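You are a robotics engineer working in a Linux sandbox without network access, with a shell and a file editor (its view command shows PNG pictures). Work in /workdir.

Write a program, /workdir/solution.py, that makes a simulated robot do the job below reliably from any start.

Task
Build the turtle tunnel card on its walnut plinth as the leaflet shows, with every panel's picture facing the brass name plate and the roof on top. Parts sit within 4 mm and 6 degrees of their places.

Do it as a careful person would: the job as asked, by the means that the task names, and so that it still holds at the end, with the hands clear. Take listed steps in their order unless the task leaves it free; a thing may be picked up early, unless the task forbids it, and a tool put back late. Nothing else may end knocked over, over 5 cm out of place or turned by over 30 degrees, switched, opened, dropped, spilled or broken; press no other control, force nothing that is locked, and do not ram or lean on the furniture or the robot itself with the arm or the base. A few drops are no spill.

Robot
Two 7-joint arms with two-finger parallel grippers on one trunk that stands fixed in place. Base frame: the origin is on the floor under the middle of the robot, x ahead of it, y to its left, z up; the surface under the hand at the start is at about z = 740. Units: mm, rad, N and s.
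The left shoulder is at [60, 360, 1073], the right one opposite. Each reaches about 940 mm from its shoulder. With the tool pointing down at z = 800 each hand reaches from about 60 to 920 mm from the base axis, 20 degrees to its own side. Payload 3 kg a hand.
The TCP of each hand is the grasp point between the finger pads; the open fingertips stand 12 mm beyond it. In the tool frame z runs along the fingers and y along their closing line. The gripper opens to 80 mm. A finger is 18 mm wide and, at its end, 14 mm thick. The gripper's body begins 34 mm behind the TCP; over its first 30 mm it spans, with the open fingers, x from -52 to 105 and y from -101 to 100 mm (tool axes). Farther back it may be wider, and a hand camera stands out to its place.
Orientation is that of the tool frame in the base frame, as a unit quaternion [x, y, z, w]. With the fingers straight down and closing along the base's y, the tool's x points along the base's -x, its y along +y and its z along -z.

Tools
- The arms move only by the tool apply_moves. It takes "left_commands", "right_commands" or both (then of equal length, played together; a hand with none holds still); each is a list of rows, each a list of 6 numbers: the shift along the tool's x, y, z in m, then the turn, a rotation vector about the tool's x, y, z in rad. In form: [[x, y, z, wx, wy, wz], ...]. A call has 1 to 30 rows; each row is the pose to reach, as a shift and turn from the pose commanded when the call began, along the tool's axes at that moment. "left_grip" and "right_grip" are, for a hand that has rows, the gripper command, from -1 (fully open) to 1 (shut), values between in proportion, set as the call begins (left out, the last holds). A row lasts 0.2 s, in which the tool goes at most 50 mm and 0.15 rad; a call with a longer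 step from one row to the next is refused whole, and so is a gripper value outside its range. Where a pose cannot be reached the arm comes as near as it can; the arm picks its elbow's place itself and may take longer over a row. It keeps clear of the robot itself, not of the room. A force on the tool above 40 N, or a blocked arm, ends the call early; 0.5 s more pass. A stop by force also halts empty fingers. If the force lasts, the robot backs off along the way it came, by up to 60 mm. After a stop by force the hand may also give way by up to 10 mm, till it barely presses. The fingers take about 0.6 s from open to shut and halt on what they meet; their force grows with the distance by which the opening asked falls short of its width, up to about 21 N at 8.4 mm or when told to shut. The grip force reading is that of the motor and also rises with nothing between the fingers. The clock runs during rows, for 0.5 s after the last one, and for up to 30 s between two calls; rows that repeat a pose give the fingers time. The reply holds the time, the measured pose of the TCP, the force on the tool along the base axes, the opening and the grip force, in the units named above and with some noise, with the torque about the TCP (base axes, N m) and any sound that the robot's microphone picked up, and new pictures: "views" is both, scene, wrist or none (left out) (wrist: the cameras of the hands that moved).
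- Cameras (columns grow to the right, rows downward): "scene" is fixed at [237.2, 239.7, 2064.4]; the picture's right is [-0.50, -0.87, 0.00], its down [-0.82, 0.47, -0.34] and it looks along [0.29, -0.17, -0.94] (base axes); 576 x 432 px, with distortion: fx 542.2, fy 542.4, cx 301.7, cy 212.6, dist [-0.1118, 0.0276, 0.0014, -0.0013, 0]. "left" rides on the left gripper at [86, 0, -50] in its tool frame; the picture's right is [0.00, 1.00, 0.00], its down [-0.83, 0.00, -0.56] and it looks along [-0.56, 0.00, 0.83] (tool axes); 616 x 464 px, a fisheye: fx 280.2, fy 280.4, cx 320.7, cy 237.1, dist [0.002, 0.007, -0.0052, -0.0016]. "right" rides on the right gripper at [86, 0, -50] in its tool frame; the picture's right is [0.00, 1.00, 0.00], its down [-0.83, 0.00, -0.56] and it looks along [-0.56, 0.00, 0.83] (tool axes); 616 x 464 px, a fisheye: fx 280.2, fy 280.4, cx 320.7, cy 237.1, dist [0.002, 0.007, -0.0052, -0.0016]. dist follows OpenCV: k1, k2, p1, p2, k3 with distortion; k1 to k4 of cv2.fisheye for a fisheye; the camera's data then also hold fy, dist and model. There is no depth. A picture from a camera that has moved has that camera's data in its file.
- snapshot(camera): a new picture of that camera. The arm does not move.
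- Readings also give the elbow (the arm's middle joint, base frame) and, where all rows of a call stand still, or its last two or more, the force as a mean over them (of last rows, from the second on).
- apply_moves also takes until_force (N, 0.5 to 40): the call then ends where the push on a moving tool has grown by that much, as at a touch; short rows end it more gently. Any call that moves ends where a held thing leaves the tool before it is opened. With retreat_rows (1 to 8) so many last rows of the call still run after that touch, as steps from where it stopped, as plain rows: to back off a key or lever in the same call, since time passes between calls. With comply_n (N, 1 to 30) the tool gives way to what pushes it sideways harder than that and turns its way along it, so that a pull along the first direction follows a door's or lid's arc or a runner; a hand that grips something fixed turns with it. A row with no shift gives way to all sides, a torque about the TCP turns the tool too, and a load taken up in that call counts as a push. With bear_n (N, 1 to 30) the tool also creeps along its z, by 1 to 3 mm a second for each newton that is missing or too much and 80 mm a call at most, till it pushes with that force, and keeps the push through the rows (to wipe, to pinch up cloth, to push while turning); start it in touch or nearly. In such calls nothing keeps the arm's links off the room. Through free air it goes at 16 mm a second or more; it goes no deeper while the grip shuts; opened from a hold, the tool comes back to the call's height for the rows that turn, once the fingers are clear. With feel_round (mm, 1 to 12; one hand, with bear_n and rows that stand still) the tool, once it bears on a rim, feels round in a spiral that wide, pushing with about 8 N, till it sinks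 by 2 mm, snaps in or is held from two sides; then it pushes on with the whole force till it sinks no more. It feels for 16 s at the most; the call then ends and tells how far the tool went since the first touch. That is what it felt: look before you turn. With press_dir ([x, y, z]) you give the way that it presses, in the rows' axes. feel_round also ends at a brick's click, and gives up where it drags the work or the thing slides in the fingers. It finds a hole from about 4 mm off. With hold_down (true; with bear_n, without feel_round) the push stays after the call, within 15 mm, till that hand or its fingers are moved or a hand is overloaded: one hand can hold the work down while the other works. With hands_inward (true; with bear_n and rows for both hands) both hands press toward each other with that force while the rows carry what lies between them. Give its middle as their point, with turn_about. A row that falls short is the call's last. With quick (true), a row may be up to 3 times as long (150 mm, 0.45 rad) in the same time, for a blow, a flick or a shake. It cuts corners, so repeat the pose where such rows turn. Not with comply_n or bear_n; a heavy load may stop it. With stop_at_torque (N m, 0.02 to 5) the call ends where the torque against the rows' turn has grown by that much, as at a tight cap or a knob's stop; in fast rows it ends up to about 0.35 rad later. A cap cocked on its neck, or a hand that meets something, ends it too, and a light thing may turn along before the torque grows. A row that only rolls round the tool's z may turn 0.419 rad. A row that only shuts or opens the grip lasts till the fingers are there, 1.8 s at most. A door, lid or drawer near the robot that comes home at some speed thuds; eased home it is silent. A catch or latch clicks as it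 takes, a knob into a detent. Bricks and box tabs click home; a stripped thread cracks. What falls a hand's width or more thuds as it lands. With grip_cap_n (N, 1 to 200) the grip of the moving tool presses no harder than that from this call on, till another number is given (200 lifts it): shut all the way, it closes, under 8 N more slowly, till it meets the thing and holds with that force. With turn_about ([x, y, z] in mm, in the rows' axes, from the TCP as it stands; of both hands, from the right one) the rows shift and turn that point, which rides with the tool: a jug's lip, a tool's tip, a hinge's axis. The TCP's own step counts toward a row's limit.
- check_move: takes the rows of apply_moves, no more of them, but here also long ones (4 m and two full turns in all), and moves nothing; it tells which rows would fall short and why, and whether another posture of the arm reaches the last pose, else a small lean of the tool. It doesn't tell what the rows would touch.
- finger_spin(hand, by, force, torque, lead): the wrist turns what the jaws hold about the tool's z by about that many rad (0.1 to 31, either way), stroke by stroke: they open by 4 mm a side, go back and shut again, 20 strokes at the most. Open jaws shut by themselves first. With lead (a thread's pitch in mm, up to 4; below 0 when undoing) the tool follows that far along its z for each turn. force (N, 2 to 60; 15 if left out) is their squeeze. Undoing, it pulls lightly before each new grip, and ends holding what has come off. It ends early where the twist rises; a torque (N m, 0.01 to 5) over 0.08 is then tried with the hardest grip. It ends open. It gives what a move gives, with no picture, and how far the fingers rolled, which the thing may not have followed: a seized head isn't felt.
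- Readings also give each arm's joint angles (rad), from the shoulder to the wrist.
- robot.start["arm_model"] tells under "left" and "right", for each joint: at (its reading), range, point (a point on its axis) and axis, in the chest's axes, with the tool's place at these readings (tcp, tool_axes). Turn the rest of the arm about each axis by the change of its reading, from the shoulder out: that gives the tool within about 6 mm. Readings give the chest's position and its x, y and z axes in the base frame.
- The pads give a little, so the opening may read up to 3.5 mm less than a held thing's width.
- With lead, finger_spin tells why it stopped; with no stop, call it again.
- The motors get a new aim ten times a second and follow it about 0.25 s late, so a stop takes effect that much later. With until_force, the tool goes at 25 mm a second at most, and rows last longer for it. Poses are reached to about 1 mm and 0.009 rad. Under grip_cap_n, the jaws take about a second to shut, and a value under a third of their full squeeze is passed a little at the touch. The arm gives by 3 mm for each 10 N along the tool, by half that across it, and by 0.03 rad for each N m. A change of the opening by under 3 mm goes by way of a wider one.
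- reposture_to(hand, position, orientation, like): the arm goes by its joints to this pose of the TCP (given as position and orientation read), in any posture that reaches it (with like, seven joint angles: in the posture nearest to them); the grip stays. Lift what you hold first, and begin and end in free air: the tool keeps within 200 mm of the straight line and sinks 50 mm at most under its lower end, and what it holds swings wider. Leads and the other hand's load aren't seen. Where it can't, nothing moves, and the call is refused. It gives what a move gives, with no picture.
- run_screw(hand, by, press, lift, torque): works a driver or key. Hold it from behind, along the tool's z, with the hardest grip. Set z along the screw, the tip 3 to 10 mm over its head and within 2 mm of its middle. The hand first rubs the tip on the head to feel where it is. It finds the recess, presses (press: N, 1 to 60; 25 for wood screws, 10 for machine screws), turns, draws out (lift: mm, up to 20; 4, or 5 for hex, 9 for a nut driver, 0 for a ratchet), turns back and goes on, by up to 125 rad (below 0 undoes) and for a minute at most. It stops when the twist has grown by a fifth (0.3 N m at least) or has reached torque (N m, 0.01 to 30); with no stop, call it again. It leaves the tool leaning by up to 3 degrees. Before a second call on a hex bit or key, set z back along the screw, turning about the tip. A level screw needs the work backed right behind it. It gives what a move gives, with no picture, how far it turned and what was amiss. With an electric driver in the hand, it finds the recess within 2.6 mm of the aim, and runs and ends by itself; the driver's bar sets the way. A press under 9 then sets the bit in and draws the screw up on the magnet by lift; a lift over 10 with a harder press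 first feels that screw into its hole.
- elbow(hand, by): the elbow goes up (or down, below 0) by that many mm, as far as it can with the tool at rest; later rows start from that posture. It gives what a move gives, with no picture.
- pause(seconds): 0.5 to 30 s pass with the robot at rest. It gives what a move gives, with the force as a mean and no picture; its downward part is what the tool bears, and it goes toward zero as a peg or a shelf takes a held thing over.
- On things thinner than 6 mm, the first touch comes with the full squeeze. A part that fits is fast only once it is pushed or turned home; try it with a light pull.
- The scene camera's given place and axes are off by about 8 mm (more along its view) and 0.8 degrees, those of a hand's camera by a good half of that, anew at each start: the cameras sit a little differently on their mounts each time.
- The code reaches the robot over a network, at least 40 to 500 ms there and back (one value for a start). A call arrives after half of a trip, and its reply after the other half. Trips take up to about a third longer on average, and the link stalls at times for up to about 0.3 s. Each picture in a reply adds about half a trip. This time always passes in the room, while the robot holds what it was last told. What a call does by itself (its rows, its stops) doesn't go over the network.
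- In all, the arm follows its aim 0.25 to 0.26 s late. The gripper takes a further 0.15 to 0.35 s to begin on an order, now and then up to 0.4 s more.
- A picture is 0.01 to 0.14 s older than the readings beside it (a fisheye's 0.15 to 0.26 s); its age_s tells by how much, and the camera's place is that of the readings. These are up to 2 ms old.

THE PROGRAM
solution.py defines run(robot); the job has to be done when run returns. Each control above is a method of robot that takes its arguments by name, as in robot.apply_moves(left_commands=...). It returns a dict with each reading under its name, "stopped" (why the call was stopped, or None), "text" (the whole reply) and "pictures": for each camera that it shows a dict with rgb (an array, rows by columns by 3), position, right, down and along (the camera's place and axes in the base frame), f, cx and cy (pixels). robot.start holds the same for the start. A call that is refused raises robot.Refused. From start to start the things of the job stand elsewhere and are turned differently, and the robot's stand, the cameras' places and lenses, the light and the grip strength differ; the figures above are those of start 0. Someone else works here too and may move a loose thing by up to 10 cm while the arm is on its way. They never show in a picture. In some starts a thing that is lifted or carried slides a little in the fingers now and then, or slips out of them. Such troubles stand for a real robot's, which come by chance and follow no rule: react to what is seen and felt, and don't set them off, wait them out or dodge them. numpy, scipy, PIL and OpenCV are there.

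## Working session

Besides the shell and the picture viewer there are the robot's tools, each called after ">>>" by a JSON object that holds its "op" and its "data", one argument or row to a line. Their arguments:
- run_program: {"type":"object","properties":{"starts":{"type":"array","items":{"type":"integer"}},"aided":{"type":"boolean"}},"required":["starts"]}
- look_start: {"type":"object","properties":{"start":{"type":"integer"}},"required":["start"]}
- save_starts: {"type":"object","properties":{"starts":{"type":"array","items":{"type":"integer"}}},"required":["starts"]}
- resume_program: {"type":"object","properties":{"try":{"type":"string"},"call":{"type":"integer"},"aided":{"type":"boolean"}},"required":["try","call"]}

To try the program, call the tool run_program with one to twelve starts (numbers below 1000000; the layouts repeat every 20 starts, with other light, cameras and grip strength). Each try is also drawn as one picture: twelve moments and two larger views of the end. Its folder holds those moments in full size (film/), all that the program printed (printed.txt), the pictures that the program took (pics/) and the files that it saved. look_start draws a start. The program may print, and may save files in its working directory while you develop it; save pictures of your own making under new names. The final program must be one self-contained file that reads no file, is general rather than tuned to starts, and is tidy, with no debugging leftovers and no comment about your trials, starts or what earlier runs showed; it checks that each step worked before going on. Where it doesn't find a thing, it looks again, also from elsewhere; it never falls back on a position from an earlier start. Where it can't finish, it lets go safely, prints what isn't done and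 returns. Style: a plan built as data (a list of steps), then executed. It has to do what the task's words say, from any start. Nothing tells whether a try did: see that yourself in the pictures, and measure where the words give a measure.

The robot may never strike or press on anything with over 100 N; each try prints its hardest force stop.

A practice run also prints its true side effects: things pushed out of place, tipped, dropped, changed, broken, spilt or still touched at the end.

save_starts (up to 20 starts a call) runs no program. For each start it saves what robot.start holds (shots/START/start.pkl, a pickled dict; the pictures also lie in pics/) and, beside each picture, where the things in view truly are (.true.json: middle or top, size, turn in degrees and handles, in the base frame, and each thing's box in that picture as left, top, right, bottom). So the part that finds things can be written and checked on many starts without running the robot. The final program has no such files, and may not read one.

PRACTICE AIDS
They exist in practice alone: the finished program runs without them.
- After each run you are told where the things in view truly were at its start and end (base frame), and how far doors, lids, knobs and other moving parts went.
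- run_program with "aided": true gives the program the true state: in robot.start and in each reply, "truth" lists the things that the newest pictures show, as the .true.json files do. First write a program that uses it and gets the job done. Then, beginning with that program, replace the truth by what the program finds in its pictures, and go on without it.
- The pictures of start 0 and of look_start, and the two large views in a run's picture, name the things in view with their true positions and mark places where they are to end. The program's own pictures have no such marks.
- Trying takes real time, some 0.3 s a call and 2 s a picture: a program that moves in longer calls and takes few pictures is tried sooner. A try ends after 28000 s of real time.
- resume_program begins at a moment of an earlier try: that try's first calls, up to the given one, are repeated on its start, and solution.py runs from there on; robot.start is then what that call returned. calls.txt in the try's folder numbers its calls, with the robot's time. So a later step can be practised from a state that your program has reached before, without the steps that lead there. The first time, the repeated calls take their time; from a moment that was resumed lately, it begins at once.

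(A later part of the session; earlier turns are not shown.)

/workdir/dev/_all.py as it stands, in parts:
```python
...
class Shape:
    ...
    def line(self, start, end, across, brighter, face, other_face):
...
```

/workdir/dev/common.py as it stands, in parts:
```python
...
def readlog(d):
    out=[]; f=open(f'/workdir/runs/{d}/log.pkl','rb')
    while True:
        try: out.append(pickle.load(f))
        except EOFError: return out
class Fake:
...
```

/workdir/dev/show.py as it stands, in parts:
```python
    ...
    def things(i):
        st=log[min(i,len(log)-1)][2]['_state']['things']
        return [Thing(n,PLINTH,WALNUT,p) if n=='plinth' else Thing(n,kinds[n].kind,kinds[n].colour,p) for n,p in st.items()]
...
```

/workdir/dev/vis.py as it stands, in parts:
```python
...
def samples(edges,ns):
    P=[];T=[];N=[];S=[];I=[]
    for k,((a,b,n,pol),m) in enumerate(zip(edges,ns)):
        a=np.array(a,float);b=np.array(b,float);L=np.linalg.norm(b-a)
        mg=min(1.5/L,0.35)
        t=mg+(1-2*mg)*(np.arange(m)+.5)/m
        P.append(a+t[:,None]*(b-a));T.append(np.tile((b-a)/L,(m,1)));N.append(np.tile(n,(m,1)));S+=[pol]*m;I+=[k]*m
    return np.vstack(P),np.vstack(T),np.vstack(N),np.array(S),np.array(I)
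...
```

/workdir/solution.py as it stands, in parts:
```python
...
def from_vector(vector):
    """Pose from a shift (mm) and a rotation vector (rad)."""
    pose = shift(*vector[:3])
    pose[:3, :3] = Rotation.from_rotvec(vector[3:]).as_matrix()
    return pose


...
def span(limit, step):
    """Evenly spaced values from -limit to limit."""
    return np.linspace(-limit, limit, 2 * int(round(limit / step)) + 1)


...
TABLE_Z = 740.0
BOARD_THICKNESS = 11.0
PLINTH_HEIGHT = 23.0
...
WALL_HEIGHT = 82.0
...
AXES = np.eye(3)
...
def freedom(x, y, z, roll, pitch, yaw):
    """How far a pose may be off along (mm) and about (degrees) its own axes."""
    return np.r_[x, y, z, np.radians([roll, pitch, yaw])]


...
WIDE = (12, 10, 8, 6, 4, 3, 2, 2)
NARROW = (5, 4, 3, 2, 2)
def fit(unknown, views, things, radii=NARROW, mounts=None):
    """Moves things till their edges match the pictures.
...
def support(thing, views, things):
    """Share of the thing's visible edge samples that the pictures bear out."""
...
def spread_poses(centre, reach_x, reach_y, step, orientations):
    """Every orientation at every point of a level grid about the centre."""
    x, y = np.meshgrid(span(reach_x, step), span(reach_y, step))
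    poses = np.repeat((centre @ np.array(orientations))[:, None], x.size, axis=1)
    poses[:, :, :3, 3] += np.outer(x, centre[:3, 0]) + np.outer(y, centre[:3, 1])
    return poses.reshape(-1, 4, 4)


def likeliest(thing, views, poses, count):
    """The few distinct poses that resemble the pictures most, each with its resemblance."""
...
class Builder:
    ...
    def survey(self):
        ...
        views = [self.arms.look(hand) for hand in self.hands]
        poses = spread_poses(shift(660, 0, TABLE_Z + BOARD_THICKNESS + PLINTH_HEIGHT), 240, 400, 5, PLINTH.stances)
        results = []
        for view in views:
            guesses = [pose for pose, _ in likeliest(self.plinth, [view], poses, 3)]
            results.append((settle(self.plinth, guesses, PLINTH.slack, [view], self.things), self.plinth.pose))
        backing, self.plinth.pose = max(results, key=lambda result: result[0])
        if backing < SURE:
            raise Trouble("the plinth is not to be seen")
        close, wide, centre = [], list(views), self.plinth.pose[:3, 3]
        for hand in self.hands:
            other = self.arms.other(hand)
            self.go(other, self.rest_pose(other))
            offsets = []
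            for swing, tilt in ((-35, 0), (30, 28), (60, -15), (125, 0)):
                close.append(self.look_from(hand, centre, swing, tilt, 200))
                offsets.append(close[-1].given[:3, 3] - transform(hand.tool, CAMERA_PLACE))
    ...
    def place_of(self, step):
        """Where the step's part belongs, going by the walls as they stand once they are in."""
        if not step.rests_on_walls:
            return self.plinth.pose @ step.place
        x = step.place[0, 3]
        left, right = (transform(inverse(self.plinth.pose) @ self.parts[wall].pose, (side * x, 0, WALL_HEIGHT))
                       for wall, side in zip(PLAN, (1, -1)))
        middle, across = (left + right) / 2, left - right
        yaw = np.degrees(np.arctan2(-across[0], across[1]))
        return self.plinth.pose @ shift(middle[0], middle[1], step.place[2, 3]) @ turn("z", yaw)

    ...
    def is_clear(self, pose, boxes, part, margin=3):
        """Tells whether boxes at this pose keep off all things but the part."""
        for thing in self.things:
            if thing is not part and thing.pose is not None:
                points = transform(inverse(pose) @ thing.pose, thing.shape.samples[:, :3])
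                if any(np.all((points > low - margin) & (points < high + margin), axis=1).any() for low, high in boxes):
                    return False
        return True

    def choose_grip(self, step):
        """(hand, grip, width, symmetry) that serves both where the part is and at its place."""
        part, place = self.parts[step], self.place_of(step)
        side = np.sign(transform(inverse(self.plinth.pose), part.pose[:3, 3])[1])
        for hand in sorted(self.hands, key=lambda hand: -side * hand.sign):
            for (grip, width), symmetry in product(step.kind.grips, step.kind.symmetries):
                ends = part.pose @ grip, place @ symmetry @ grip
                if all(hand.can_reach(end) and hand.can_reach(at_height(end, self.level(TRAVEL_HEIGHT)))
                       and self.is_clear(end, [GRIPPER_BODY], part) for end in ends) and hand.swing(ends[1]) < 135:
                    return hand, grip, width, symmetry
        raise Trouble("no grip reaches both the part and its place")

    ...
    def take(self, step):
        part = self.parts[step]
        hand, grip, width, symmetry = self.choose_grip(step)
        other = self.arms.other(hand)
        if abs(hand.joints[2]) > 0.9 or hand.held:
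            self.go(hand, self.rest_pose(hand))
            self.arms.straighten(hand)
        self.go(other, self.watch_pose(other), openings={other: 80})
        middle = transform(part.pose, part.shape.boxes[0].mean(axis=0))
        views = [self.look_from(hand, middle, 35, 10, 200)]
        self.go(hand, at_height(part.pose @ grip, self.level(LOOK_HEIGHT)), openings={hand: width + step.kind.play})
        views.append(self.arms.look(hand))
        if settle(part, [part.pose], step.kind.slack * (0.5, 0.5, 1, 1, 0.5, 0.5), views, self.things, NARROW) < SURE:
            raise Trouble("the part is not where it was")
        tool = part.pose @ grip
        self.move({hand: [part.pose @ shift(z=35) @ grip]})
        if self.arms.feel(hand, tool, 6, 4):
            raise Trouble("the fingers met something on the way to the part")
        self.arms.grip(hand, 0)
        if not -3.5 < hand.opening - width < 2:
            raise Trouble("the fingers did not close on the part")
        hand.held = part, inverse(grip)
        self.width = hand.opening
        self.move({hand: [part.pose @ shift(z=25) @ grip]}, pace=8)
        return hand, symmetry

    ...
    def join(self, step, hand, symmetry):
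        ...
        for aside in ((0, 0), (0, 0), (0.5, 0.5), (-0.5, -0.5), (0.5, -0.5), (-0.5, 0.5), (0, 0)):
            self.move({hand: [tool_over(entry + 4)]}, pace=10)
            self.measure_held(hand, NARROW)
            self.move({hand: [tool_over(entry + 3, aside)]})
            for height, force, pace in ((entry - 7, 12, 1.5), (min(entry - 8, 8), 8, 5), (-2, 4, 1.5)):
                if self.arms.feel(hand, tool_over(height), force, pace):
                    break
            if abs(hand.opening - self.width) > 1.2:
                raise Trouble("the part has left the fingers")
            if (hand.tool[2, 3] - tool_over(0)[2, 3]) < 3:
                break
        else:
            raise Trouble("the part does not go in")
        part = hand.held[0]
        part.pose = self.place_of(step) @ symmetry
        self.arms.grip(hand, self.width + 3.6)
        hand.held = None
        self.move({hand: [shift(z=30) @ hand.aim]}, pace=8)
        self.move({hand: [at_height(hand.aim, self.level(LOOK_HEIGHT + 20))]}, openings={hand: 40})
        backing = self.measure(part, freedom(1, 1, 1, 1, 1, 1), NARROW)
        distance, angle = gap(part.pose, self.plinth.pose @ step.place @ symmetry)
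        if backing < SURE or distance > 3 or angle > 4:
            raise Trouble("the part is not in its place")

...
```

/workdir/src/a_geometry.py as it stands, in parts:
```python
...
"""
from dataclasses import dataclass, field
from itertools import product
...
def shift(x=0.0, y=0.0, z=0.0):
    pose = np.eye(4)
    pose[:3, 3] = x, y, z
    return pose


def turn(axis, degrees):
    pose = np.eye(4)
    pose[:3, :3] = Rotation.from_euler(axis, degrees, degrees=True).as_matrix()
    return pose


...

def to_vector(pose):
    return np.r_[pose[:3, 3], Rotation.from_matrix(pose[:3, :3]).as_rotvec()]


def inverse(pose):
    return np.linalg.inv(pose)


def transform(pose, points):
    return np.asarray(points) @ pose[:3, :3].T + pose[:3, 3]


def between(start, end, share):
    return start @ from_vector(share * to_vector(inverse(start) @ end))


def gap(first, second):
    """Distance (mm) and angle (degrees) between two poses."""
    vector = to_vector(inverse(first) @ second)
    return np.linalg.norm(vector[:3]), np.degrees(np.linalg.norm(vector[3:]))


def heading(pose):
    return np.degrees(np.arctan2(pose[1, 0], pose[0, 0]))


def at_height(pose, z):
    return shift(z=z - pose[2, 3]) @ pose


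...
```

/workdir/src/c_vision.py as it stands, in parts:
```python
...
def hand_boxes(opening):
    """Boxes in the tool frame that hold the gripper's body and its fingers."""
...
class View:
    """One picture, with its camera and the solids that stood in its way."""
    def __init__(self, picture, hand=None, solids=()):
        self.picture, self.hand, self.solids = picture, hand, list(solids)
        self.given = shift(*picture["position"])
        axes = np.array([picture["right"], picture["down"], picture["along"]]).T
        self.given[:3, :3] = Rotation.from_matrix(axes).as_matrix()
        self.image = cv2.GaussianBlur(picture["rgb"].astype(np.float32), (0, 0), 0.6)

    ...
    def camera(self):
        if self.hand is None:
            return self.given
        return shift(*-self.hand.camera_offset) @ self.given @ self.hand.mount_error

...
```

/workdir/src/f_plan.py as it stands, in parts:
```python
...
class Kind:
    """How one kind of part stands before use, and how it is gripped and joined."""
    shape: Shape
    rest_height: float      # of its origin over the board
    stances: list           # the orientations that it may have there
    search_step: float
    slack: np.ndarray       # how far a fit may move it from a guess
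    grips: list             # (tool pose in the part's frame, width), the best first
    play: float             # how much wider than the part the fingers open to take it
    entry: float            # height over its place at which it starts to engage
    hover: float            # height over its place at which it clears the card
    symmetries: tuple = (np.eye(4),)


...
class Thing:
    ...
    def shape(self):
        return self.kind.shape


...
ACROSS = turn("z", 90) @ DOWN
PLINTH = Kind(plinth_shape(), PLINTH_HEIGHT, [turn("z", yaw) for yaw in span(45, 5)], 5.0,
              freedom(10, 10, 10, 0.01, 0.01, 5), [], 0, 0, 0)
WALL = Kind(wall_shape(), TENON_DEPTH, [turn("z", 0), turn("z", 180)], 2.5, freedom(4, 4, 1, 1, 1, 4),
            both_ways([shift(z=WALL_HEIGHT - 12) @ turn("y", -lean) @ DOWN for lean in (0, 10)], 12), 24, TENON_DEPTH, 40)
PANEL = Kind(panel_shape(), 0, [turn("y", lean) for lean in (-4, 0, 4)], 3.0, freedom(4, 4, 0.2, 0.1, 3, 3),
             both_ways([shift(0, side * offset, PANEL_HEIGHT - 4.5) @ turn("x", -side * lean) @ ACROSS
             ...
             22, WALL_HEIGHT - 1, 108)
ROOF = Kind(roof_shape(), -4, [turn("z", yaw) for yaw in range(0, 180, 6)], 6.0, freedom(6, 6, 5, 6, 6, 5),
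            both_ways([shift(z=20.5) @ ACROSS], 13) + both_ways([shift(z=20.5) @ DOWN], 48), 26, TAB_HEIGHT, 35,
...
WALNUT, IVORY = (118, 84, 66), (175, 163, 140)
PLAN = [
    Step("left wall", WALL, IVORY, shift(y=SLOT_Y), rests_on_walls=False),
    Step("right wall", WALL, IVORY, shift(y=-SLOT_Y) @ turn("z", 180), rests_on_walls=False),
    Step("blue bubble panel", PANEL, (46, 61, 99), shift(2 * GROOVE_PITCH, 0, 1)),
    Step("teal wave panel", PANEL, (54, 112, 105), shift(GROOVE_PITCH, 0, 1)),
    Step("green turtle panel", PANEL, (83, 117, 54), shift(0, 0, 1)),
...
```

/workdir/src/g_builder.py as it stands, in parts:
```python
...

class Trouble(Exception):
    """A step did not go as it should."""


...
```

```bash
cd /workdir; cp -r src dev/src_v1; cat > src/e_motion.py <<'E'

# ------------------------------------------------------------------ moving

DOWN = turn("y", 180)
CAMERA_PLACE = np.array([86.0, 0.0, -50.0])
CAMERA_AXIS = np.array([-0.562, 0.0, 0.827])
MOST_ROWS = 30
PLAIN_POSTURE = np.array([0.0, 0.4, 0.0, 1.9, 0.0, 0.85, 0.0])
POSTURE_PULL = 1e-5 * np.array([0.01, 0.01, 6.0, 0.01, 1.0, 0.01, 0.01])
LEAST_ELBOW_BEND = 0.65


class Trouble(Exception):
    """Something did not go as it should."""


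class Hand:
    """One arm: its readings, its kinematics, the pose that it was told last and its camera's calibration."""

    def __init__(self, side, start):
        self.side = side
        self.sign = 1 if side == "left" else -1
        model = {name: np.array(value) for name, value in start["arm_model"][side].items()}
        chest = pose_from(start["chest position"], start["chest axes"])
        self.pivots, self.axes = transform(chest, model["point"]), model["axis"] @ chest[:3, :3].T
        self.first_joints, self.limits = model["at"], model["range"]
        self.mount_error = np.eye(4)
        self.camera_offset = np.zeros(3)
        self.read(start)
        self.first_tool = self.aim = self.tool
        self.aim_doubt = 1.0

    def read(self, reply):
        self.tool = shift(*reply[f"{self.side}_position"])
        self.tool[:3, :3] = Rotation.from_quat(reply[f"{self.side}_orientation"]).as_matrix()
        self.opening = reply[f"{self.side}_gripper_width"]
        self.force = np.array(reply.get(f"{self.side}_mean force", reply[f"{self.side}_contact_force"]))
        self.torque = np.array(reply[f"{self.side}_wrist_torque"])
        self.joints = np.array(reply[f"{self.side}_joint angles"])

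    def chain(self, joints):
        """The tool's pose at these joint angles, and how it moves (m, rad) with each of them."""
        motion, pivots, axes = np.eye(4), [], []
        turns = Rotation.from_rotvec(self.axes * (joints - self.first_joints)[:, None]).as_matrix()
        for pivot, axis, rotation in zip(self.pivots, self.axes, turns):
            pivots.append(transform(motion, pivot))
            axes.append(motion[:3, :3] @ axis)
            step = shift(*pivot - rotation @ pivot)
            step[:3, :3] = rotation
            motion = motion @ step
        tool = motion @ self.first_tool
        return tool, np.c_[np.cross(axes, tool[:3, 3] - pivots) / 1000, axes].T

    def posture(self, pose):
        """Joint angles for this pose with little twist in the arm, or None if it is out of reach."""
        x, y, _ = pose[:3, 3] - self.pivots[0]
        plain = PLAIN_POSTURE.copy()
        plain[0] = -self.sign * np.arctan2(y, x)
        plain[6] = plain[0] - np.radians(self.swing(pose))
        joints, low, high = plain, self.limits[:, 0] + 0.1, self.limits[:, 1] - 0.1
        low[3] = LEAST_ELBOW_BEND
        for _ in range(25):
            tool, slopes = self.chain(joints)
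            error = np.r_[(pose - tool)[:3, 3] / 1000, Rotation.from_matrix(pose[:3, :3] @ tool[:3, :3].T).as_rotvec()]
            step = np.linalg.solve(slopes.T @ slopes + np.diag(POSTURE_PULL),
                                   slopes.T @ error + POSTURE_PULL * (plain - joints))
            joints = np.clip(joints + step / max(1, np.abs(step).max() / 0.3), low, high)
            if np.abs(step).max() < 1e-3:
                break
        return joints if np.linalg.norm(error) < 2e-3 else None

    def swing(self, pose):
        """Turn of the hand in degrees: 0 with its camera looking ahead, 90 looking inward."""
        return (-self.sign * (heading(pose @ turn("z", 90)) - 90) + 90) % 360 - 90

    def can_reach(self, pose):
        return -50 < self.swing(pose) < 185 and self.posture(pose) is not None

    def pointing(self, swing, tilt=0.0):
        """The fingers point down, or with a tilt so much away from the camera."""
        return turn("z", -self.sign * swing) @ turn("y", -tilt) @ DOWN

    def viewpoint(self, target, swing, tilt, distance, lowest):
        """A pose within reach, no lower than lowest, from which the camera sees the target."""
        pose = shift(*target) @ self.pointing(swing, tilt) @ shift(*(-CAMERA_PLACE - distance * CAMERA_AXIS))
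        pose = at_height(pose, max(pose[2, 3], lowest))
        inward = shift(*0.02 * (self.pivots[0] - pose[:3, 3]) * (1, 1, 0))
        for _ in range(25):
            if self.posture(pose) is not None:
                return pose
            pose = inward @ pose
        raise Trouble(f"the {self.side} hand cannot get to where it would look from")


def trace(start, waypoints, pace):
    """Poses through the waypoints, at most pace mm apart, that start and end each leg gently."""
    poses = []
    for end in waypoints:
        distance, angle = gap(start, end)
        count = max(1, int(np.ceil(max(distance / pace, angle / 7.0))))
        steps = np.array([0.5] + [1.0] * (count - 1) + [0.5]) if count > 1 else np.ones(1)
        poses += [between(start, end, share) for share in np.cumsum(steps) / steps.sum()]
        start = end
    return poses


class Arms:
    """Moves the hands and takes pictures."""

    def __init__(self, robot):
        self.robot = robot
        self.hands = [Hand(side, robot.start) for side in ("left", "right")]

    def other(self, hand):
        return self.hands[1 - self.hands.index(hand)]

    def take_reply(self, hand, end, reply):
        """Reads the reply to a move to end. Returns why that was stopped, or None."""
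        for each in self.hands:
            each.read(reply)
        hand.aim = end
        if reply["stopped"]:
            hand.aim, hand.aim_doubt = hand.tool, 4.0
        return reply["stopped"]

    def play(self, hand, poses, opening=None, **options):
        """One call along these poses. Returns why it was stopped, or None."""
        back = inverse(hand.aim)
        options[f"{hand.side}_commands"] = [(to_vector(back @ pose) * (1e-3, 1e-3, 1e-3, 1, 1, 1)).tolist() for pose in poses]
        if opening is not None:
            options[f"{hand.side}_grip"] = 1 - min(opening, 80) / 40
        hand.aim_doubt += gap(hand.aim, poses[-1])[0] / 300
        return self.take_reply(hand, poses[-1], self.robot.apply_moves(**options))

    def move(self, hand, waypoints, pace=30.0, opening=None):
        """Moves the hand through free air in straight lines."""
        poses = trace(hand.aim, waypoints, pace) + [waypoints[-1]]
        for first in range(0, len(poses), MOST_ROWS):
            stopped = self.play(hand, poses[first:first + MOST_ROWS], opening)
            if stopped:
                raise Trouble(f"a move was stopped: {stopped}")
        distance, angle = gap(hand.aim, hand.tool)
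        # The tool lands scattered about its aim, so each landing tells a little about where that is.
        hand.aim_doubt += 10 * (distance > 2.5)
        gain = hand.aim_doubt / (hand.aim_doubt + 1)
        hand.aim, hand.aim_doubt = between(hand.aim, hand.tool, gain), gain
        if distance > 6 or angle > 2.5:
            raise Trouble(f"the {hand.side} hand fell short of its aim")

    def travel(self, hand, end):
        """Moves the hand through free air by its joints, which keeps the arm untwisted, near a straight line."""
        joints = hand.posture(end)
        if joints is None:
            raise Trouble(f"the {hand.side} hand cannot reach far enough")
        middle = hand.chain((hand.joints + joints) / 2)[0]
        stray = middle[:3, 3] - (hand.aim + end)[:3, 3] / 2
        if gap(hand.aim, end)[0] > 80 and (stray[2] < -8 or np.linalg.norm(stray) > 40):
            self.travel(hand, shift(*-stray) @ middle)
            return self.travel(hand, end)
        try:
            reply = self.robot.reposture_to(hand=hand.side, position=end[:3, 3].tolist(), like=joints.tolist(),
                                            orientation=Rotation.from_matrix(end[:3, :3]).as_quat().tolist())
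        except self.robot.Refused:
            return self.move(hand, [end])
        hand.aim_doubt = 0.3
        stopped = self.take_reply(hand, end, reply)
        if stopped:
            raise Trouble(f"a move was stopped: {stopped}")

    def feel(self, hand, end, force, pace):
        """Moves straight to end, or till the push has grown by force. Tells whether something is in the way."""
        start, before = hand.aim, hand.force
        poses = trace(start, [end], max(pace, gap(start, end)[0] / (MOST_ROWS - 5)))
        stopped = self.play(hand, poses + [end] * 2, until_force=force)
        way = end[:3, 3] - start[:3, 3]
        if stopped:
            hand.aim = between(start, end, (hand.tool[:3, 3] - start[:3, 3]) @ way / (way @ way))
        return bool(stopped) or (before - hand.force) @ way / np.linalg.norm(way) > 0.7 * force

    def grip(self, hand, opening):
        self.play(hand, [hand.aim] * 3, opening)

    def look(self, hand):
        picture = self.robot.snapshot(camera=hand.side)["pictures"][hand.side]
        return View(picture, hand, [(each.tool, hand_boxes(each.opening)) for each in self.hands])
E
python3 - <<'E'
import re
p='/workdir/src/a_geometry.py'; s=open(p).read()
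s=s.replace('from dataclasses import dataclass, field','from dataclasses import dataclass')
s=s.replace('''def to_vector(pose):''','''def pose_from(position, axes):
    pose = shift(*position)
    pose[:3, :3] = Rotation.from_matrix(np.array(axes).T).as_matrix()
    return pose


def to_vector(pose):''')
open(p,'w').write(s)
p='/workdir/src/c_vision.py'; s=open(p).read()
s=s.replace('''        self.given = shift(*picture["position"])
        axes = np.array([picture["right"], picture["down"], picture["along"]]).T
        self.given[:3, :3] = Rotation.from_matrix(axes).as_matrix()
''','''        self.given = pose_from(picture["position"], [picture["right"], picture["down"], picture["along"]])
''')
open(p,'w').write(s)
E
sed -i 's/^class Trouble(Exception):$/class _T(Exception):/' src/g_builder.py
cat > dev/t13.py <<'E'
from common import *
import time
log=readlog('010_start3'); arms=Arms(Fake(log[0][2]))
# FK accuracy
E=[]
for n,kw,r in log[1:]:
    if 'left_position' in r:
        for h in arms.hands: h.read(r); E.append(gap(h.chain(h.joints)[0],h.tool))
print(np.mean(E,0),np.max(E,0))
for bx,by in ((637,130),(737,-70),(687,-20),(637,-70),(737,130)):
  for h in arms.hands:
    c=np.array([bx,by,774.]); print(h.side,bx,by)
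    P={'rest':shift(480,by+h.sign*370,774+245)@DOWN,'watch':h.viewpoint(c+(0,0,85),40,38,235,774+110)}
    for sw,ti in ((-35, 0), (30, 28), (60, -15), (125, 0)): P[f'cal{sw}']=h.viewpoint(c,sw,ti,200,774+135)
    P['far']=shift(*c+(86,h.sign*232,52))@h.pointing(90); P['near']=shift(*c+(-94,h.sign*232,52))@h.pointing(90); P['back']=shift(*c+(36,0,200))@h.pointing(90)
    for k,p in P.items():
        t=time.time(); q=h.posture(p); 
        if q is None or abs(q[2])>.2 or abs(q[4])>.5 or q[3]<.9: print('   ',k,q,f'{time.time()-t:.3f}')
E
cd dev; python3 t13.py
```

```text
[0.69 0.11] [1.54 0.25]
left 637 130
    watch [ 0.4   0.01  0.    2.51  1.66  0.18 -1.9 ] 0.009
    cal30 [ 0.36  0.19  0.12  2.46  0.88  0.   -0.93] 0.009
right 637 130
    cal60 [ 0.73  1.1  -0.01  0.72 -0.07  1.57 -0.31] 0.005
    back [ 0.67  0.94  0.    0.87  0.    1.33 -0.9 ] 0.004
left 737 -70
    watch [ 0.24  0.43  0.33  2.14  0.18 -0.06 -0.38] 0.013
    cal-35 [ 0.6   1.04 -0.    0.86 -0.    1.24  1.21] 0.006
    cal60 [ 0.61  1.02 -0.01  0.85 -0.1   1.5  -0.43] 0.006
    back None 0.025
right 737 -70
    watch [ 0.37  0.27  0.07  2.19  1.35  0.15 -1.57] 0.008
left 687 -20
    watch [ 0.58  0.28  0.07  2.2   1.44  0.02 -1.49] 0.009
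right 687 -20
    watch [ 0.54  0.23  0.04  2.25  1.52  0.07 -1.62] 0.010
left 637 -70
right 637 -70
    watch [ 0.54  0.07  0.    2.43  1.74  0.1  -1.86] 0.005
left 737 130
    watch [ 0.27  0.23  0.05  2.24  1.37  0.23 -1.68] 0.004
right 737 130
    cal-35 [ 0.66  1.06 -0.    0.83 -0.    1.26  1.27] 0.004
    cal60 [ 0.66  1.02 -0.01  0.87 -0.09  1.5  -0.38] 0.004
    cal125 [ 0.59  1.14 -0.    0.67 -0.    1.33 -1.59] 0.004
    far None 0.012
    back None 0.012
```

```bash
cd /workdir; python3 - <<'E'
p='/workdir/src/e_motion.py'; s=open(p).read()
a=s.index('    def can_reach'); b=s.index('def trace')
s=s[:a]+'''    def can_reach(self, pose):
        joints = self.posture(pose)
        return joints is not None and joints[3] > EASY_ELBOW_BEND and -50 < self.swing(pose) < 185

    def bearing(self, point):
        """Degrees by which the arm turns inward to point at this place."""
        x, y, _ = point - self.pivots[0]
        return -self.sign * np.degrees(np.arctan2(y, x))

    def viewpoint(self, target, swing, tilt, distance, lowest):
        """A pose within reach, no lower than lowest, from which the camera sees the target.

        The fingers tilt away from the shoulder, so that the forearm need not roll.
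        """
        pose = shift(*target)
        for _ in range(4):
            bearing = self.bearing(pose[:3, 3])
            pointing = turn("z", -self.sign * bearing) @ turn("y", -tilt) @ turn("z", self.sign * (bearing - swing)) @ DOWN
            pose = shift(*target) @ pointing @ shift(*(-CAMERA_PLACE - distance * CAMERA_AXIS))
        pose = at_height(pose, max(pose[2, 3], lowest))
        inward = shift(*0.02 * (self.pivots[0] - pose[:3, 3]) * (1, 1, 0))
        for _ in range(25):
            if self.can_reach(pose):
                return pose
            pose = inward @ pose
        raise Trouble(f"the {self.side} hand cannot get to where it would look from")


'''+s[b:]
s=s.replace("LEAST_ELBOW_BEND = 0.65","LEAST_ELBOW_BEND, EASY_ELBOW_BEND = 0.55, 0.85")
s=s.replace('''        x, y, _ = pose[:3, 3] - self.pivots[0]
        plain = PLAIN_POSTURE.copy()
        plain[0] = -self.sign * np.arctan2(y, x)
''','''        plain = PLAIN_POSTURE.copy()
        plain[0] = np.radians(self.bearing(pose[:3, 3]))
''')
open(p,'w').write(s)
E
cat > dev/t13.py <<'E'
from common import *
log=readlog('010_start3'); arms=Arms(Fake(log[0][2]))
def pts(boxes):
    return np.vstack([np.array(list(product(*[np.linspace(l,h,8) for l,h in zip(*b)]))) for b in boxes])
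def dist(p,T,boxes):
    q=transform(inverse(T),p); return min(np.linalg.norm(np.maximum(np.maximum(l-q,q-h),0),axis=1).min() for l,h in boxes)
B=hand_boxes(80)+[np.array([(-52,-35,-200),(105,35,-34)],float)]
P=pts(B)
for bx,by in ((637,130),(737,-70),(687,-20),(637,-70),(687,130)):
  for h in arms.hands:
    c=np.array([bx,by,774.]); o=arms.other(h)
    old=shift(*c+(0,0,85))@turn('z',-h.sign*40)@turn('y',-38)@DOWN@shift(*(-CAMERA_PLACE-235*CAMERA_AXIS))
    out=[]
    for w in (old,h.viewpoint(c+(0,0,85),55,38,235,884),h.viewpoint(c+(0,0,85),65,40,240,884)):
        W=[shift(*c+(-36,0,z))@turn('z',-o.sign*90)@DOWN for z in (76,120,183)]+[shift(*c+(0,o.sign*56,z))@DOWN for z in (70,120)]
        d=[dist(transform(w,P),x,B) for x in W]
        cam=transform(w,CAMERA_PLACE)-c
        out.append(f"{min(d[:3]):.0f}/{min(d[3:]):.0f} cam{cam.round(0)} q{h.posture(w)[[2,4,5]].round(1)}")
    print(h.side[0],bx,by,*out,sep=' | ')
E
cd dev; python3 t13.py
```

```text
l | 637 | 130 | 0/49 cam[-171.  144.  157.] q[0.  1.7 0.2] | 0/37 cam[-167.  140.  172.] q[-0.   0.  -0.3] | 0/45 cam[-157.  156.  177.] q[-0.   0.  -0.4]
r | 637 | 130 | 0/49 cam[-171. -144.  157.] q[-0.   0.  -0.2] | 7/45 cam[-147. -167.  160.] q[ 0.  -0.  -0.1] | 19/51 cam[-134. -184.  159.] q[-0.  -0.  -0.2]
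l | 737 | -70 | 0/49 cam[-171.  144.  157.] q[ 0.3  0.2 -0.1] | 0/42 cam[-156.  157.  164.] q[ 0.  -0.  -0.1] | 5/48 cam[-145.  174.  166.] q[-0.  -0.  -0.1]
r | 737 | -70 | 0/49 cam[-171. -144.  157.] q[0.1 1.4 0.2] | 0/40 cam[-166. -143.  171.] q[-0.  -0.  -0.2] | 0/46 cam[-155. -159.  175.] q[-0.  -0.  -0.2]
l | 687 | -20 | 0/49 cam[-171.  144.  157.] q[0.1 1.4 0. ] | 0/42 cam[-158.  155.  165.] q[-0.  -0.  -0.2] | 2/47 cam[-146.  172.  167.] q[-0.  -0.  -0.2]
r | 687 | -20 | 0/49 cam[-171. -144.  157.] q[0.  1.5 0.1] | 0/41 cam[-161. -151.  167.] q[-0.  -0.  -0.2] | 0/47 cam[-150. -167.  170.] q[-0.   0.  -0.3]
l | 637 | -70 | 0/49 cam[-171.  144.  157.] q[ 0.1 -0.3 -0.2] | 3/44 cam[-152.  162.  162.] q[-0.  -0.  -0.2] | 12/49 cam[-139.  179.  162.] q[-0.  -0.  -0.3]
r | 637 | -70 | 0/49 cam[-171. -144.  157.] q[0.  1.7 0.1] | 0/41 cam[-163. -148.  168.] q[-0.   0.  -0.3] | 0/48 cam[-152. -164.  172.] q[-0.   0.  -0.3]
l | 687 | 130 | 0/49 cam[-171.  144.  157.] q[0.  1.5 0.2] | 0/36 cam[-168.  138.  173.] q[-0.   0.  -0.2] | 0/43 cam[-159.  153.  179.] q[-0.   0.  -0.3]
r | 687 | 130 | 0/49 cam[-171. -144.  157.] q[ 0.1  0.  -0.1] | 4/45 cam[-150. -164.  161.] q[ 0.  -0.  -0.1] | 15/49 cam[-137. -181.  161.] q[-0.  -0.  -0.2]
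```

```bash
cd /workdir; cat > src/g_builder.py <<'E'


# ------------------------------------------------------------------ the workbench as the robot knows it

SURE, CERTAIN = 0.6, 0.8
LOOK_HEIGHT = 135.0
GRIPPER_BODY = np.array([(-52, -101, -260), (105, 101, -34)], float)
ON_BOARD = freedom(1.5, 1.5, 0.01, 0.01, 0.01, 1)
IN_SLOT = freedom(0.7, 0.4, 0.1, 0.2, 0.1, 0.4)
UNKNOWN_MOUNT = freedom(5, 5, 8, 0.8, 0.8, 0.8)
KNOWN_MOUNT = freedom(0.7, 0.7, 1, 0.2, 0.2, 0.2)


class Bench:
    """Knows where the things are, looks for them, and gets the hands about among them."""

    def __init__(self, arms):
        self.arms, self.hands = arms, arms.hands
        self.plinth = Thing("plinth", PLINTH, WALNUT)
        self.parts = {step: Thing(step.name, step.kind, step.colour) for step in PLAN}
        self.things = [self.plinth, *self.parts.values()]
        self.built = []

    # ---- getting about

    def level(self, height):
        return TABLE_Z + BOARD_THICKNESS + PLINTH_HEIGHT + height

    def go(self, hand, end):
        """Takes the hand to end, passing over all things."""
        first, last = (at_height(pose, max(self.level(LOOK_HEIGHT), pose[2, 3])) for pose in (hand.aim, end))
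        if first[2, 3] > hand.aim[2, 3] + 2:
            self.arms.move(hand, [first])
        if max(gap(hand.aim, last)) > 2:
            self.arms.travel(hand, last)
        if last[2, 3] > end[2, 3] + 2:
            self.arms.move(hand, [end])

    def park(self, hand):
        self.go(hand, shift(480, self.plinth.pose[1, 3] + hand.sign * 370, self.level(245)) @ DOWN)

    def park_both(self):
        for hand in sorted(self.hands, key=lambda hand: hand.tool[2, 3]):
            self.park(hand)

    def look_from(self, hand, target, swing, tilt, distance):
        self.go(hand, hand.viewpoint(target, swing, tilt, distance, self.level(LOOK_HEIGHT)))
        return self.arms.look(hand)

    def watch_pose(self, hand):
        """From here the hand's camera sees the other hand work on the card."""
        return hand.viewpoint(transform(self.plinth.pose, (0, 0, 85)), 65, 40, 255, self.level(LOOK_HEIGHT))

    def is_clear(self, pose, boxes, part, margin=3):
        """Tells whether boxes at this pose keep off all things but the part."""
        for thing in self.things:
            if thing is not part and thing.pose is not None:
                points = transform(inverse(pose) @ thing.pose, thing.shape.samples[:, :3])
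                if any(np.all((points > low - margin) & (points < high + margin), axis=1).any() for low, high in boxes):
                    return False
        return True

    # ---- the card

    def set_plinth(self, pose):
        self.plinth.pose = pose
        for step in self.built:
            self.parts[step].pose = pose @ step.place

    def place_of(self, step):
        """Where the step's part belongs, going by the walls as they stand once they are in."""
        if not step.rests_on_walls:
            return self.plinth.pose @ step.place
        x = step.place[0, 3]
        left, right = (transform(inverse(self.plinth.pose) @ self.parts[wall].pose, (side * x, 0, WALL_HEIGHT))
                       for wall, side in zip(PLAN, (1, -1)))
        middle, across = (left + right) / 2, left - right
        yaw = np.degrees(np.arctan2(-across[0], across[1]))
        return self.plinth.pose @ shift(middle[0], middle[1], step.place[2, 3]) @ turn("z", yaw)

    def measure(self, part, guesses, loose):
        """Fits the part and the card together to pictures from both hands. Returns how well these bear that out."""
        views = [self.arms.look(hand) for hand in self.hands]
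        walls = [self.parts[step] for step in self.built if step.kind is WALL]
        unknown = {self.plinth: ON_BOARD, part: loose, **dict.fromkeys(walls, IN_SLOT)}
        plinth, mounts, results = self.plinth.pose, [hand.mount_error for hand in self.hands], []
        for guess in guesses:
            self.set_plinth(plinth)
            part.pose = guess
            fit(unknown, views, self.things, NARROW, dict.fromkeys(self.hands, KNOWN_MOUNT))
            backing = support(part, views, self.things), support(self.plinth, views, self.things)
            results.append((backing, [thing.pose for thing in unknown]))
            for hand, mount in zip(self.hands, mounts):
                hand.mount_error = mount
            if backing[0] > CERTAIN:
                break
        backing, poses = max(results, key=lambda result: result[0])
        for thing, pose in zip(unknown, poses):
            thing.pose = pose
        if min(backing) < SURE:
            self.set_plinth(plinth)
        return min(backing)

    # ---- finding things

    def find_plinth(self):
        """Looks from ever new places till the plinth is found. Returns the last pictures."""
        poses = spread_poses(shift(660, 0, self.level(0)), 240, 400, 5, PLINTH.stances)
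        for x, y in ((540, 230), (620, 150), (460, 150)):
            for hand in sorted(self.hands, key=lambda hand: hand.sign * hand.tool[1, 3]):
                self.go(hand, shift(x, hand.sign * y, self.level(275)) @ DOWN)
            views, results = [self.arms.look(hand) for hand in self.hands], []
            for view in views:
                guesses = [pose for pose, _ in likeliest(self.plinth, [view], poses, 3)]
                results.append((settle(self.plinth, guesses, PLINTH.slack, [view], [self.plinth]), self.plinth.pose))
            backing, pose = max(results, key=lambda result: result[0])
            if backing > SURE:
                self.set_plinth(pose)
                return views
        raise Trouble("the plinth is not to be seen")

    def survey(self):
        """Finds the plinth, calibrates the hands' cameras on it, and finds the parts."""
        overview = self.find_plinth()
        close, wide, centre = [], list(overview), self.plinth.pose[:3, 3]
        for hand in self.hands:
            self.park(self.arms.other(hand))
            offsets = []
            for swing, tilt in ((-35, 0), (30, 28), (60, -15), (125, 0)):
                close.append(self.look_from(hand, centre, swing, tilt, 200))
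                offsets.append(close[-1].given[:3, 3] - transform(hand.tool, CAMERA_PLACE))
            hand.camera_offset = np.mean(offsets, axis=0)
            for swing, tilt, distance in ((40, 0, 300), (0, 15, 260)):
                wide.append(self.look_from(hand, centre + (0, hand.sign * 230, 0), swing, tilt, distance))
        mounts = dict.fromkeys(self.hands, UNKNOWN_MOUNT)
        fit({self.plinth: PLINTH.slack}, close, self.things, (24, 20, 16, 14) + WIDE, mounts)
        fit({self.plinth: PLINTH.slack}, close + wide, self.things, NARROW, mounts)
        if support(self.plinth, close, self.things) < SURE:
            raise Trouble("the pictures of the plinth do not agree")
        for step in PLAN:
            self.search(step, overview + close[0:2] + close[4:6] if step.kind is WALL else wide)

    def search(self, step, views):
        """Looks in the pictures for the part as it stands before use. Its pose is None if it is not there."""
        part, kind = self.parts[step], step.kind
        centre = shift(0, 200 * np.sign(step.place[1, 3]), kind.rest_height - PLINTH_HEIGHT)
        poses = spread_poses(self.plinth.pose @ centre, *kind.search_area, kind.search_step, kind.stances)
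        for thing in self.things:
            if thing is not part and thing.pose is not None:
                low, high = thing.shape.boxes[0]
                local = transform(inverse(thing.pose), poses[:, :3, 3])
                poses = poses[np.any((local < low - 15)[:, :2] | (local > high + 15)[:, :2], axis=1)]
        guesses = [pose for pose, _ in likeliest(part, views, poses, 3)]
        if settle(part, guesses, kind.slack, views, self.things) < SURE:
            part.pose = None

    def look_around(self, step):
        """Looks again for the card and the step's part, from ever more places."""
        self.park_both()
        part, centre = self.parts[step], self.plinth.pose[:3, 3]
        part.pose = None
        for swing, tilt, back in ((40, 0, 0), (0, 15, 0), (90, 0, 120)):
            card, views = [], []
            for hand in self.hands:
                card.append(self.look_from(hand, centre, swing + 20, tilt + 15, 250))
                views.append(self.look_from(hand, centre + (-back, hand.sign * 230, 0), swing, tilt, 290))
                self.park(hand)
            if settle(self.plinth, [self.plinth.pose], ON_BOARD, card, self.things, NARROW) < SURE:
                self.find_plinth()
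                self.park_both()
                centre = self.plinth.pose[:3, 3]
                continue
            self.set_plinth(self.plinth.pose)
            self.search(step, views + card)
            if part.pose is not None:
                return
            guesses = [self.place_of(step) @ shift(z=z) for z in np.arange(0, step.kind.entry, 6)]
            if settle(part, guesses, step.kind.slack + freedom(0, 0, 3, 3, 0, 0), card, self.things, NARROW) > CERTAIN:
                return
            part.pose = None
        raise Trouble("the part is not to be seen")


# ------------------------------------------------------------------ building

TRIES = 4
IN_FINGERS = freedom(4, 0.05, 4, 0.05, 4, 0.05)
SLIDES = [shift(z=depth) @ turn("y", angle) for angle in (0, -7, 7, -14, 14) for depth in (0, 4, 8, 12)]
NUDGES = [(0, 0), (0, 0), (0, 0.9), (0, -0.9), (0.9, 0), (-0.9, 0), (0, 1.8), (0, -1.8)]


@dataclass
class Load:
    """A part in a hand."""
    hand: Hand
    part: Thing
    hold: np.ndarray        # the part's pose in the tool frame
    width: float
    origin: np.ndarray      # where the part was taken from

    def is_held(self):
        return self.hand.opening > max(0.5, self.width - 1.2)

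    def tool_for(self, pose):
        return pose @ inverse(self.hold)


def squared(hold):
    """The hold as the pads make it: they centre the part and turn it flat against them."""
    axis = np.argmax(np.abs(hold[1, :3]))
    twist = np.cross(hold[:3, axis] * np.sign(hold[1, axis]), AXES[1])
    hold = from_vector(np.r_[0, 0, 0, twist]) @ hold
    return shift(y=-hold[1, 3]) @ hold


class Builder:
    """Carries out the plan, step by step."""

    def __init__(self, robot):
        self.arms = Arms(robot)
        self.bench = Bench(self.arms)
        self.load = None

    def choose_grip(self, step):
        """(hand, grip, width, symmetry) that serves both where the part is and at its place."""
        bench = self.bench
        part, place = bench.parts[step], bench.place_of(step)
        side = np.sign(transform(inverse(bench.plinth.pose), part.pose[:3, 3])[1])
        for hand in sorted(bench.hands, key=lambda hand: -side * hand.sign):
            for (grip, width), symmetry in product(step.kind.grips, step.kind.symmetries):
                start, end = part.pose @ grip, place @ symmetry @ grip
                poses = start, at_height(start, bench.level(LOOK_HEIGHT + 30)), end, shift(z=step.kind.hover) @ end
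                if (hand.swing(end) < 135 and all(map(hand.can_reach, poses))
                        and all(bench.is_clear(pose, [GRIPPER_BODY], part) for pose in (start, end))):
                    return hand, grip, width, symmetry
        raise Trouble("no grip reaches both the part and its place")

    def take(self, step):
        """Picks the part up, with the other hand set to watch the card. Returns the symmetry to place it with."""
        arms, bench = self.arms, self.bench
        part = bench.parts[step]
        hand, grip, width, symmetry = self.choose_grip(step)
        other = arms.other(hand)
        is_watching = gap(other.aim, bench.watch_pose(other))[0] < 20
        if not is_watching:
            bench.park(other)
        views = [bench.look_from(hand, transform(part.pose, part.shape.boxes[0].mean(axis=0)), 35, 10, 200)]
        if not is_watching:
            arms.grip(other, 80)
            bench.go(other, bench.watch_pose(other))
        over = part.pose @ shift(z=35) @ grip
        bench.go(hand, at_height(over, max(over[2, 3], bench.level(LOOK_HEIGHT))))
        arms.grip(hand, width + step.kind.play)
        views.append(arms.look(hand))
        loose = step.kind.slack * (0.5, 0.5, 1, 1, 0.5, 0.5)
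        settle(part, [part.pose], loose, views, bench.things, NARROW)
        if support(part, views[1:], bench.things) < SURE:
            raise Trouble("the part is not where it was")
        arms.move(hand, [part.pose @ shift(z=35) @ grip])
        if arms.feel(hand, part.pose @ grip, 6, 4):
            raise Trouble("the fingers met something on the way to the part")
        arms.grip(hand, 0)
        if not max(0.5, width - 3.5) < hand.opening < width + 2:
            raise Trouble("the fingers did not close on the part")
        self.load = Load(hand, part, squared(inverse(hand.tool) @ part.pose), hand.opening, part.pose)
        arms.move(hand, [part.pose @ shift(z=25) @ grip], pace=8)
        return symmetry

    def carry(self, pose):
        """Brings the load to this pose, rising on the way as late as the things around allow."""
        load, bench = self.load, self.bench
        start, end = load.hand.aim, load.tool_for(pose)
        for share in (0.45, 0.3, 0.15, 0):
            top = at_height(between(start, end, share), max(start[2, 3], end[2, 3]))
            if all(bench.is_clear(tool @ load.hold, load.part.shape.boxes, load.part, 12)
                   and bench.is_clear(tool, [GRIPPER_BODY], load.part, 12) for tool in trace(start, [top], 10)[2:]):
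                break
        self.arms.move(load.hand, [top, end])

    def measure_load(self):
        """Sees how the part sits in the fingers, in which it may have slid, and where the card is."""
        load = self.load
        tool, axes = load.hand.tool, np.abs(load.hold[:3, :3].T)
        if not load.is_held():
            raise Trouble("the part has left the fingers")
        loose = np.r_[axes @ IN_FINGERS[:3], axes @ IN_FINGERS[3:]]
        if self.bench.measure(load.part, [tool @ slide @ load.hold for slide in SLIDES], loose) < SURE:
            raise Trouble("the part or the card is not as it should be")
        load.hold = squared(inverse(tool) @ load.part.pose)

    def insert(self, step, symmetry):
        """Lowers the load into its place, lifting it and aiming anew whenever it catches."""
        def tool_over(height, nudge=(0, 0)):
            return self.load.tool_for(self.bench.place_of(step) @ shift(*nudge, height) @ symmetry)

        arms, hand, entry = self.arms, self.load.hand, step.kind.entry
        self.carry(self.bench.place_of(step) @ shift(z=step.kind.hover) @ symmetry)
        self.measure_load()
        for nudge in NUDGES:
            arms.move(hand, [tool_over(entry + 6)], pace=10)
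            self.measure_load()
            arms.move(hand, [tool_over(entry + 2.5, nudge)])
            for height, force, pace, aside in ((entry - 5, 5, 1, nudge), (min(entry - 6, 6), 6, 4, (0, 0)), (-2, 4, 1.5, (0, 0))):
                if arms.feel(hand, tool_over(height, aside), force, pace):
                    break
            if not self.load.is_held():
                raise Trouble("the part has left the fingers")
            if hand.tool[2, 3] - tool_over(0)[2, 3] < 2.5:
                return
        raise Trouble("the part does not go in")

    def release(self):
        """Opens the fingers just enough, and draws them straight up."""
        hand, width = self.load.hand, self.load.width
        self.arms.grip(hand, width + 3.6)
        self.load = None
        self.arms.move(hand, [shift(z=30) @ hand.aim], pace=8)
        self.arms.move(hand, [at_height(hand.aim, self.bench.level(LOOK_HEIGHT + 20))], opening=40)

    def put_back(self):
        """Sets the load down where it came from."""
        load, arms = self.load, self.arms
        over = load.tool_for(load.origin @ shift(z=25))
        high = self.bench.level(LOOK_HEIGHT + 60)
        arms.move(load.hand, [at_height(load.hand.aim, high)], pace=8)
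        arms.move(load.hand, [at_height(over, high), over])
        arms.feel(load.hand, load.tool_for(load.origin @ shift(z=-1)), 4, 2)
        self.release()

    def is_in_place(self, step):
        place = self.bench.plinth.pose @ step.place
        gaps = [gap(self.bench.parts[step].pose, place @ symmetry) for symmetry in step.kind.symmetries]
        return any(distance < 3 and angle < 4 for distance, angle in gaps)

    def join(self, step):
        bench = self.bench
        symmetry = self.take(step)
        self.insert(step, symmetry)
        self.release()
        backing = bench.measure(bench.parts[step], [bench.place_of(step) @ symmetry], freedom(1, 1, 1, 1, 1, 1))
        if backing < SURE or not self.is_in_place(step):
            raise Trouble("the part is not in its place")

    def free_hands(self):
        """Leaves both hands empty and open."""
        if self.load is not None and self.load.is_held():
            try:
                self.put_back()
            except Trouble as trouble:
                print(f"While putting the {self.load.part.name if self.load else 'part'} back: {trouble}.")
        if self.load is not None:
            self.release()
        self.bench.park_both()
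        for hand in self.arms.hands:
            self.arms.grip(hand, 80)

    def carry_out(self, step):
        bench = self.bench
        for attempt in range(TRIES):
            try:
                if attempt or bench.parts[step].pose is None:
                    bench.look_around(step)
                if not self.is_in_place(step):
                    self.join(step)
                bench.built.append(step)
                return
            except Trouble as trouble:
                print(f"{step.name}: {trouble}.")
                self.free_hands()
        raise Trouble(f"the {step.name} could not be placed")

    def build(self, plan):
        self.bench.survey()
        for step in plan:
            self.carry_out(step)
        self.bench.park_both()


def run(robot):
    builder = Builder(robot)
    try:
        builder.build(PLAN)
    except Trouble as trouble:
        missing = [step.name for step in PLAN if step not in builder.bench.built]
        print(f"Stopped, as {trouble}. Not in place: {', '.join(missing) or 'nothing'}.")
E
python3 - <<'E'
p='/workdir/src/f_plan.py'; s=open(p).read()
s=s.replace("    search_step: float\n","    search_area: tuple      # how far about the plinth it is looked for\n    search_step: float\n")
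s=s.replace("span(45, 5)], 5.0,","span(45, 5)], (240, 400), 5.0,")
s=s.replace('turn("z", 180)], 2.5,','turn("z", 180)], (130, 130), 2.5,')
s=s.replace("(-4, 0, 4)], 3.0,","(-4, 0, 4)], (150, 330), 3.0,")
s=s.replace("range(0, 180, 6)], 6.0,","range(0, 180, 6)], (300, 450), 6.0,")
open(p,'w').write(s)
E
cat > dev/rec.py <<'E'


# ---- development recorder
import pickle as _pk, time as _tm, os as _os
_B=[None]; _R=[None]
def _pv(T): return np.r_[T[:3,3],Rotation.from_matrix(T[:3,:3]).as_euler('xyz',degrees=True)]
def _rel(t):
    if t.pose is None: return None
    p=_B[0].plinth
    return _pv(t.pose if t is p else inverse(p.pose)@t.pose)
class _Rec:
    def __init__(s,robot):
        s._r=robot; s.start=robot.start; s.Refused=robot.Refused; s._f=open('log.pkl','wb'); _pk.dump(('start',{},robot.start),s._f); s.last=robot.start; s.n=0; s.t=0
    def __getattr__(s,name):
        def call(**kw):
            try: r=getattr(s._r,name)(**kw)
            except s.Refused as e:
                print(f'   [{s.n}] TROUBLE refused',name,kw.get('hand'),str(e)[:200]); raise
            s.n+=1
            b=_B[0]
            r['_state']=dict(things={t.name:t.pose for t in b.things},hands=[(h.mount_error,h.camera_offset,h.aim) for h in b.hands],built=len(b.built)) if b else None
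            _pk.dump((name,kw,r),s._f); s._f.flush(); s.last=r; s.t=r.get('t',s.t)
            sd='left' if 'left_commands' in kw or kw.get('hand')=='left' else 'right'
            if 'until_force' in kw or 'bear_n' in kw or (r.get('stopped')) or kw.get(sd+'_grip')==1:
                print(f'   [{s.n} t={s.t}] {sd} at',np.array(r[sd+'_position']),'F',np.array(r[sd+'_contact_force']),'w',r[sd+'_gripper_width'],'STOP '+r['stopped'][:90] if r.get('stopped') else '')
            for l in r.get('text','').split('\n'):
                if any(w in l for w in ('sound','heard','thud','click','out of reach','would meet')): print(f'   [{s.n}] NOTE:',l[:200])
            return r
        return call
_settle=settle
def settle(thing,guesses,*a,**k):
    b=_settle(thing,guesses,*a,**k)
    print(f'   [{_R[0].n}] settle {thing.name[:10]:10s}',_rel(thing),f'sup {b:.2f}','moved',np.array(gap(guesses[0],thing.pose)))
    return b
_meas=Bench.measure
def _m(s,part,guesses,*a,**k):
    p0=guesses[0]; b=_meas(s,part,guesses,*a,**k)
    print(f'   [{_R[0].n}] measure {part.name[:10]:10s}',_rel(part),f'sup {b:.2f}','moved',np.array(gap(p0,part.pose)),'plinth',_pv(s.plinth.pose)[[0,1,5]]); return b
Bench.measure=_m
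_binit=Bench.__init__
def _init(s,*a): _binit(s,*a); _B[0]=s
Bench.__init__=_init
_cg=Builder.choose_grip
def _choose(s,step,*a,**k):
    r=_cg(s,step,*a,**k); print(f'== {step.name} [{_R[0].n} t={_R[0].t} cpu={_tm.process_time():.0f}]',r[0].side,_pv(r[1])); return r
Builder.choose_grip=_choose
_tinit=Trouble.__init__
def _ti(s,*a): print(f'   [{_R[0].n}] TROUBLE',*a); Exception.__init__(s,*a)
Trouble.__init__=_ti
_run=run
def run(robot):
    np.set_printoptions(suppress=True,linewidth=170,precision=2)
    _R[0]=_Rec(robot)
    import sys,io
    out=sys.stdout; f=open('trace.txt','w'); sys.stdout=f
    try: _run(_R[0])
    finally:
        sys.stdout=out; f.close()
        for l in open('trace.txt'):
            if 'TROUBLE' in l or l.startswith('Stopped'): print(l.strip()[:110])
E
cat src/*.py dev/rec.py > solution.py; python3 -c "import solution"; python3 -m pyflakes solution.py 2>/dev/null | head
```

```text
(no output)
```

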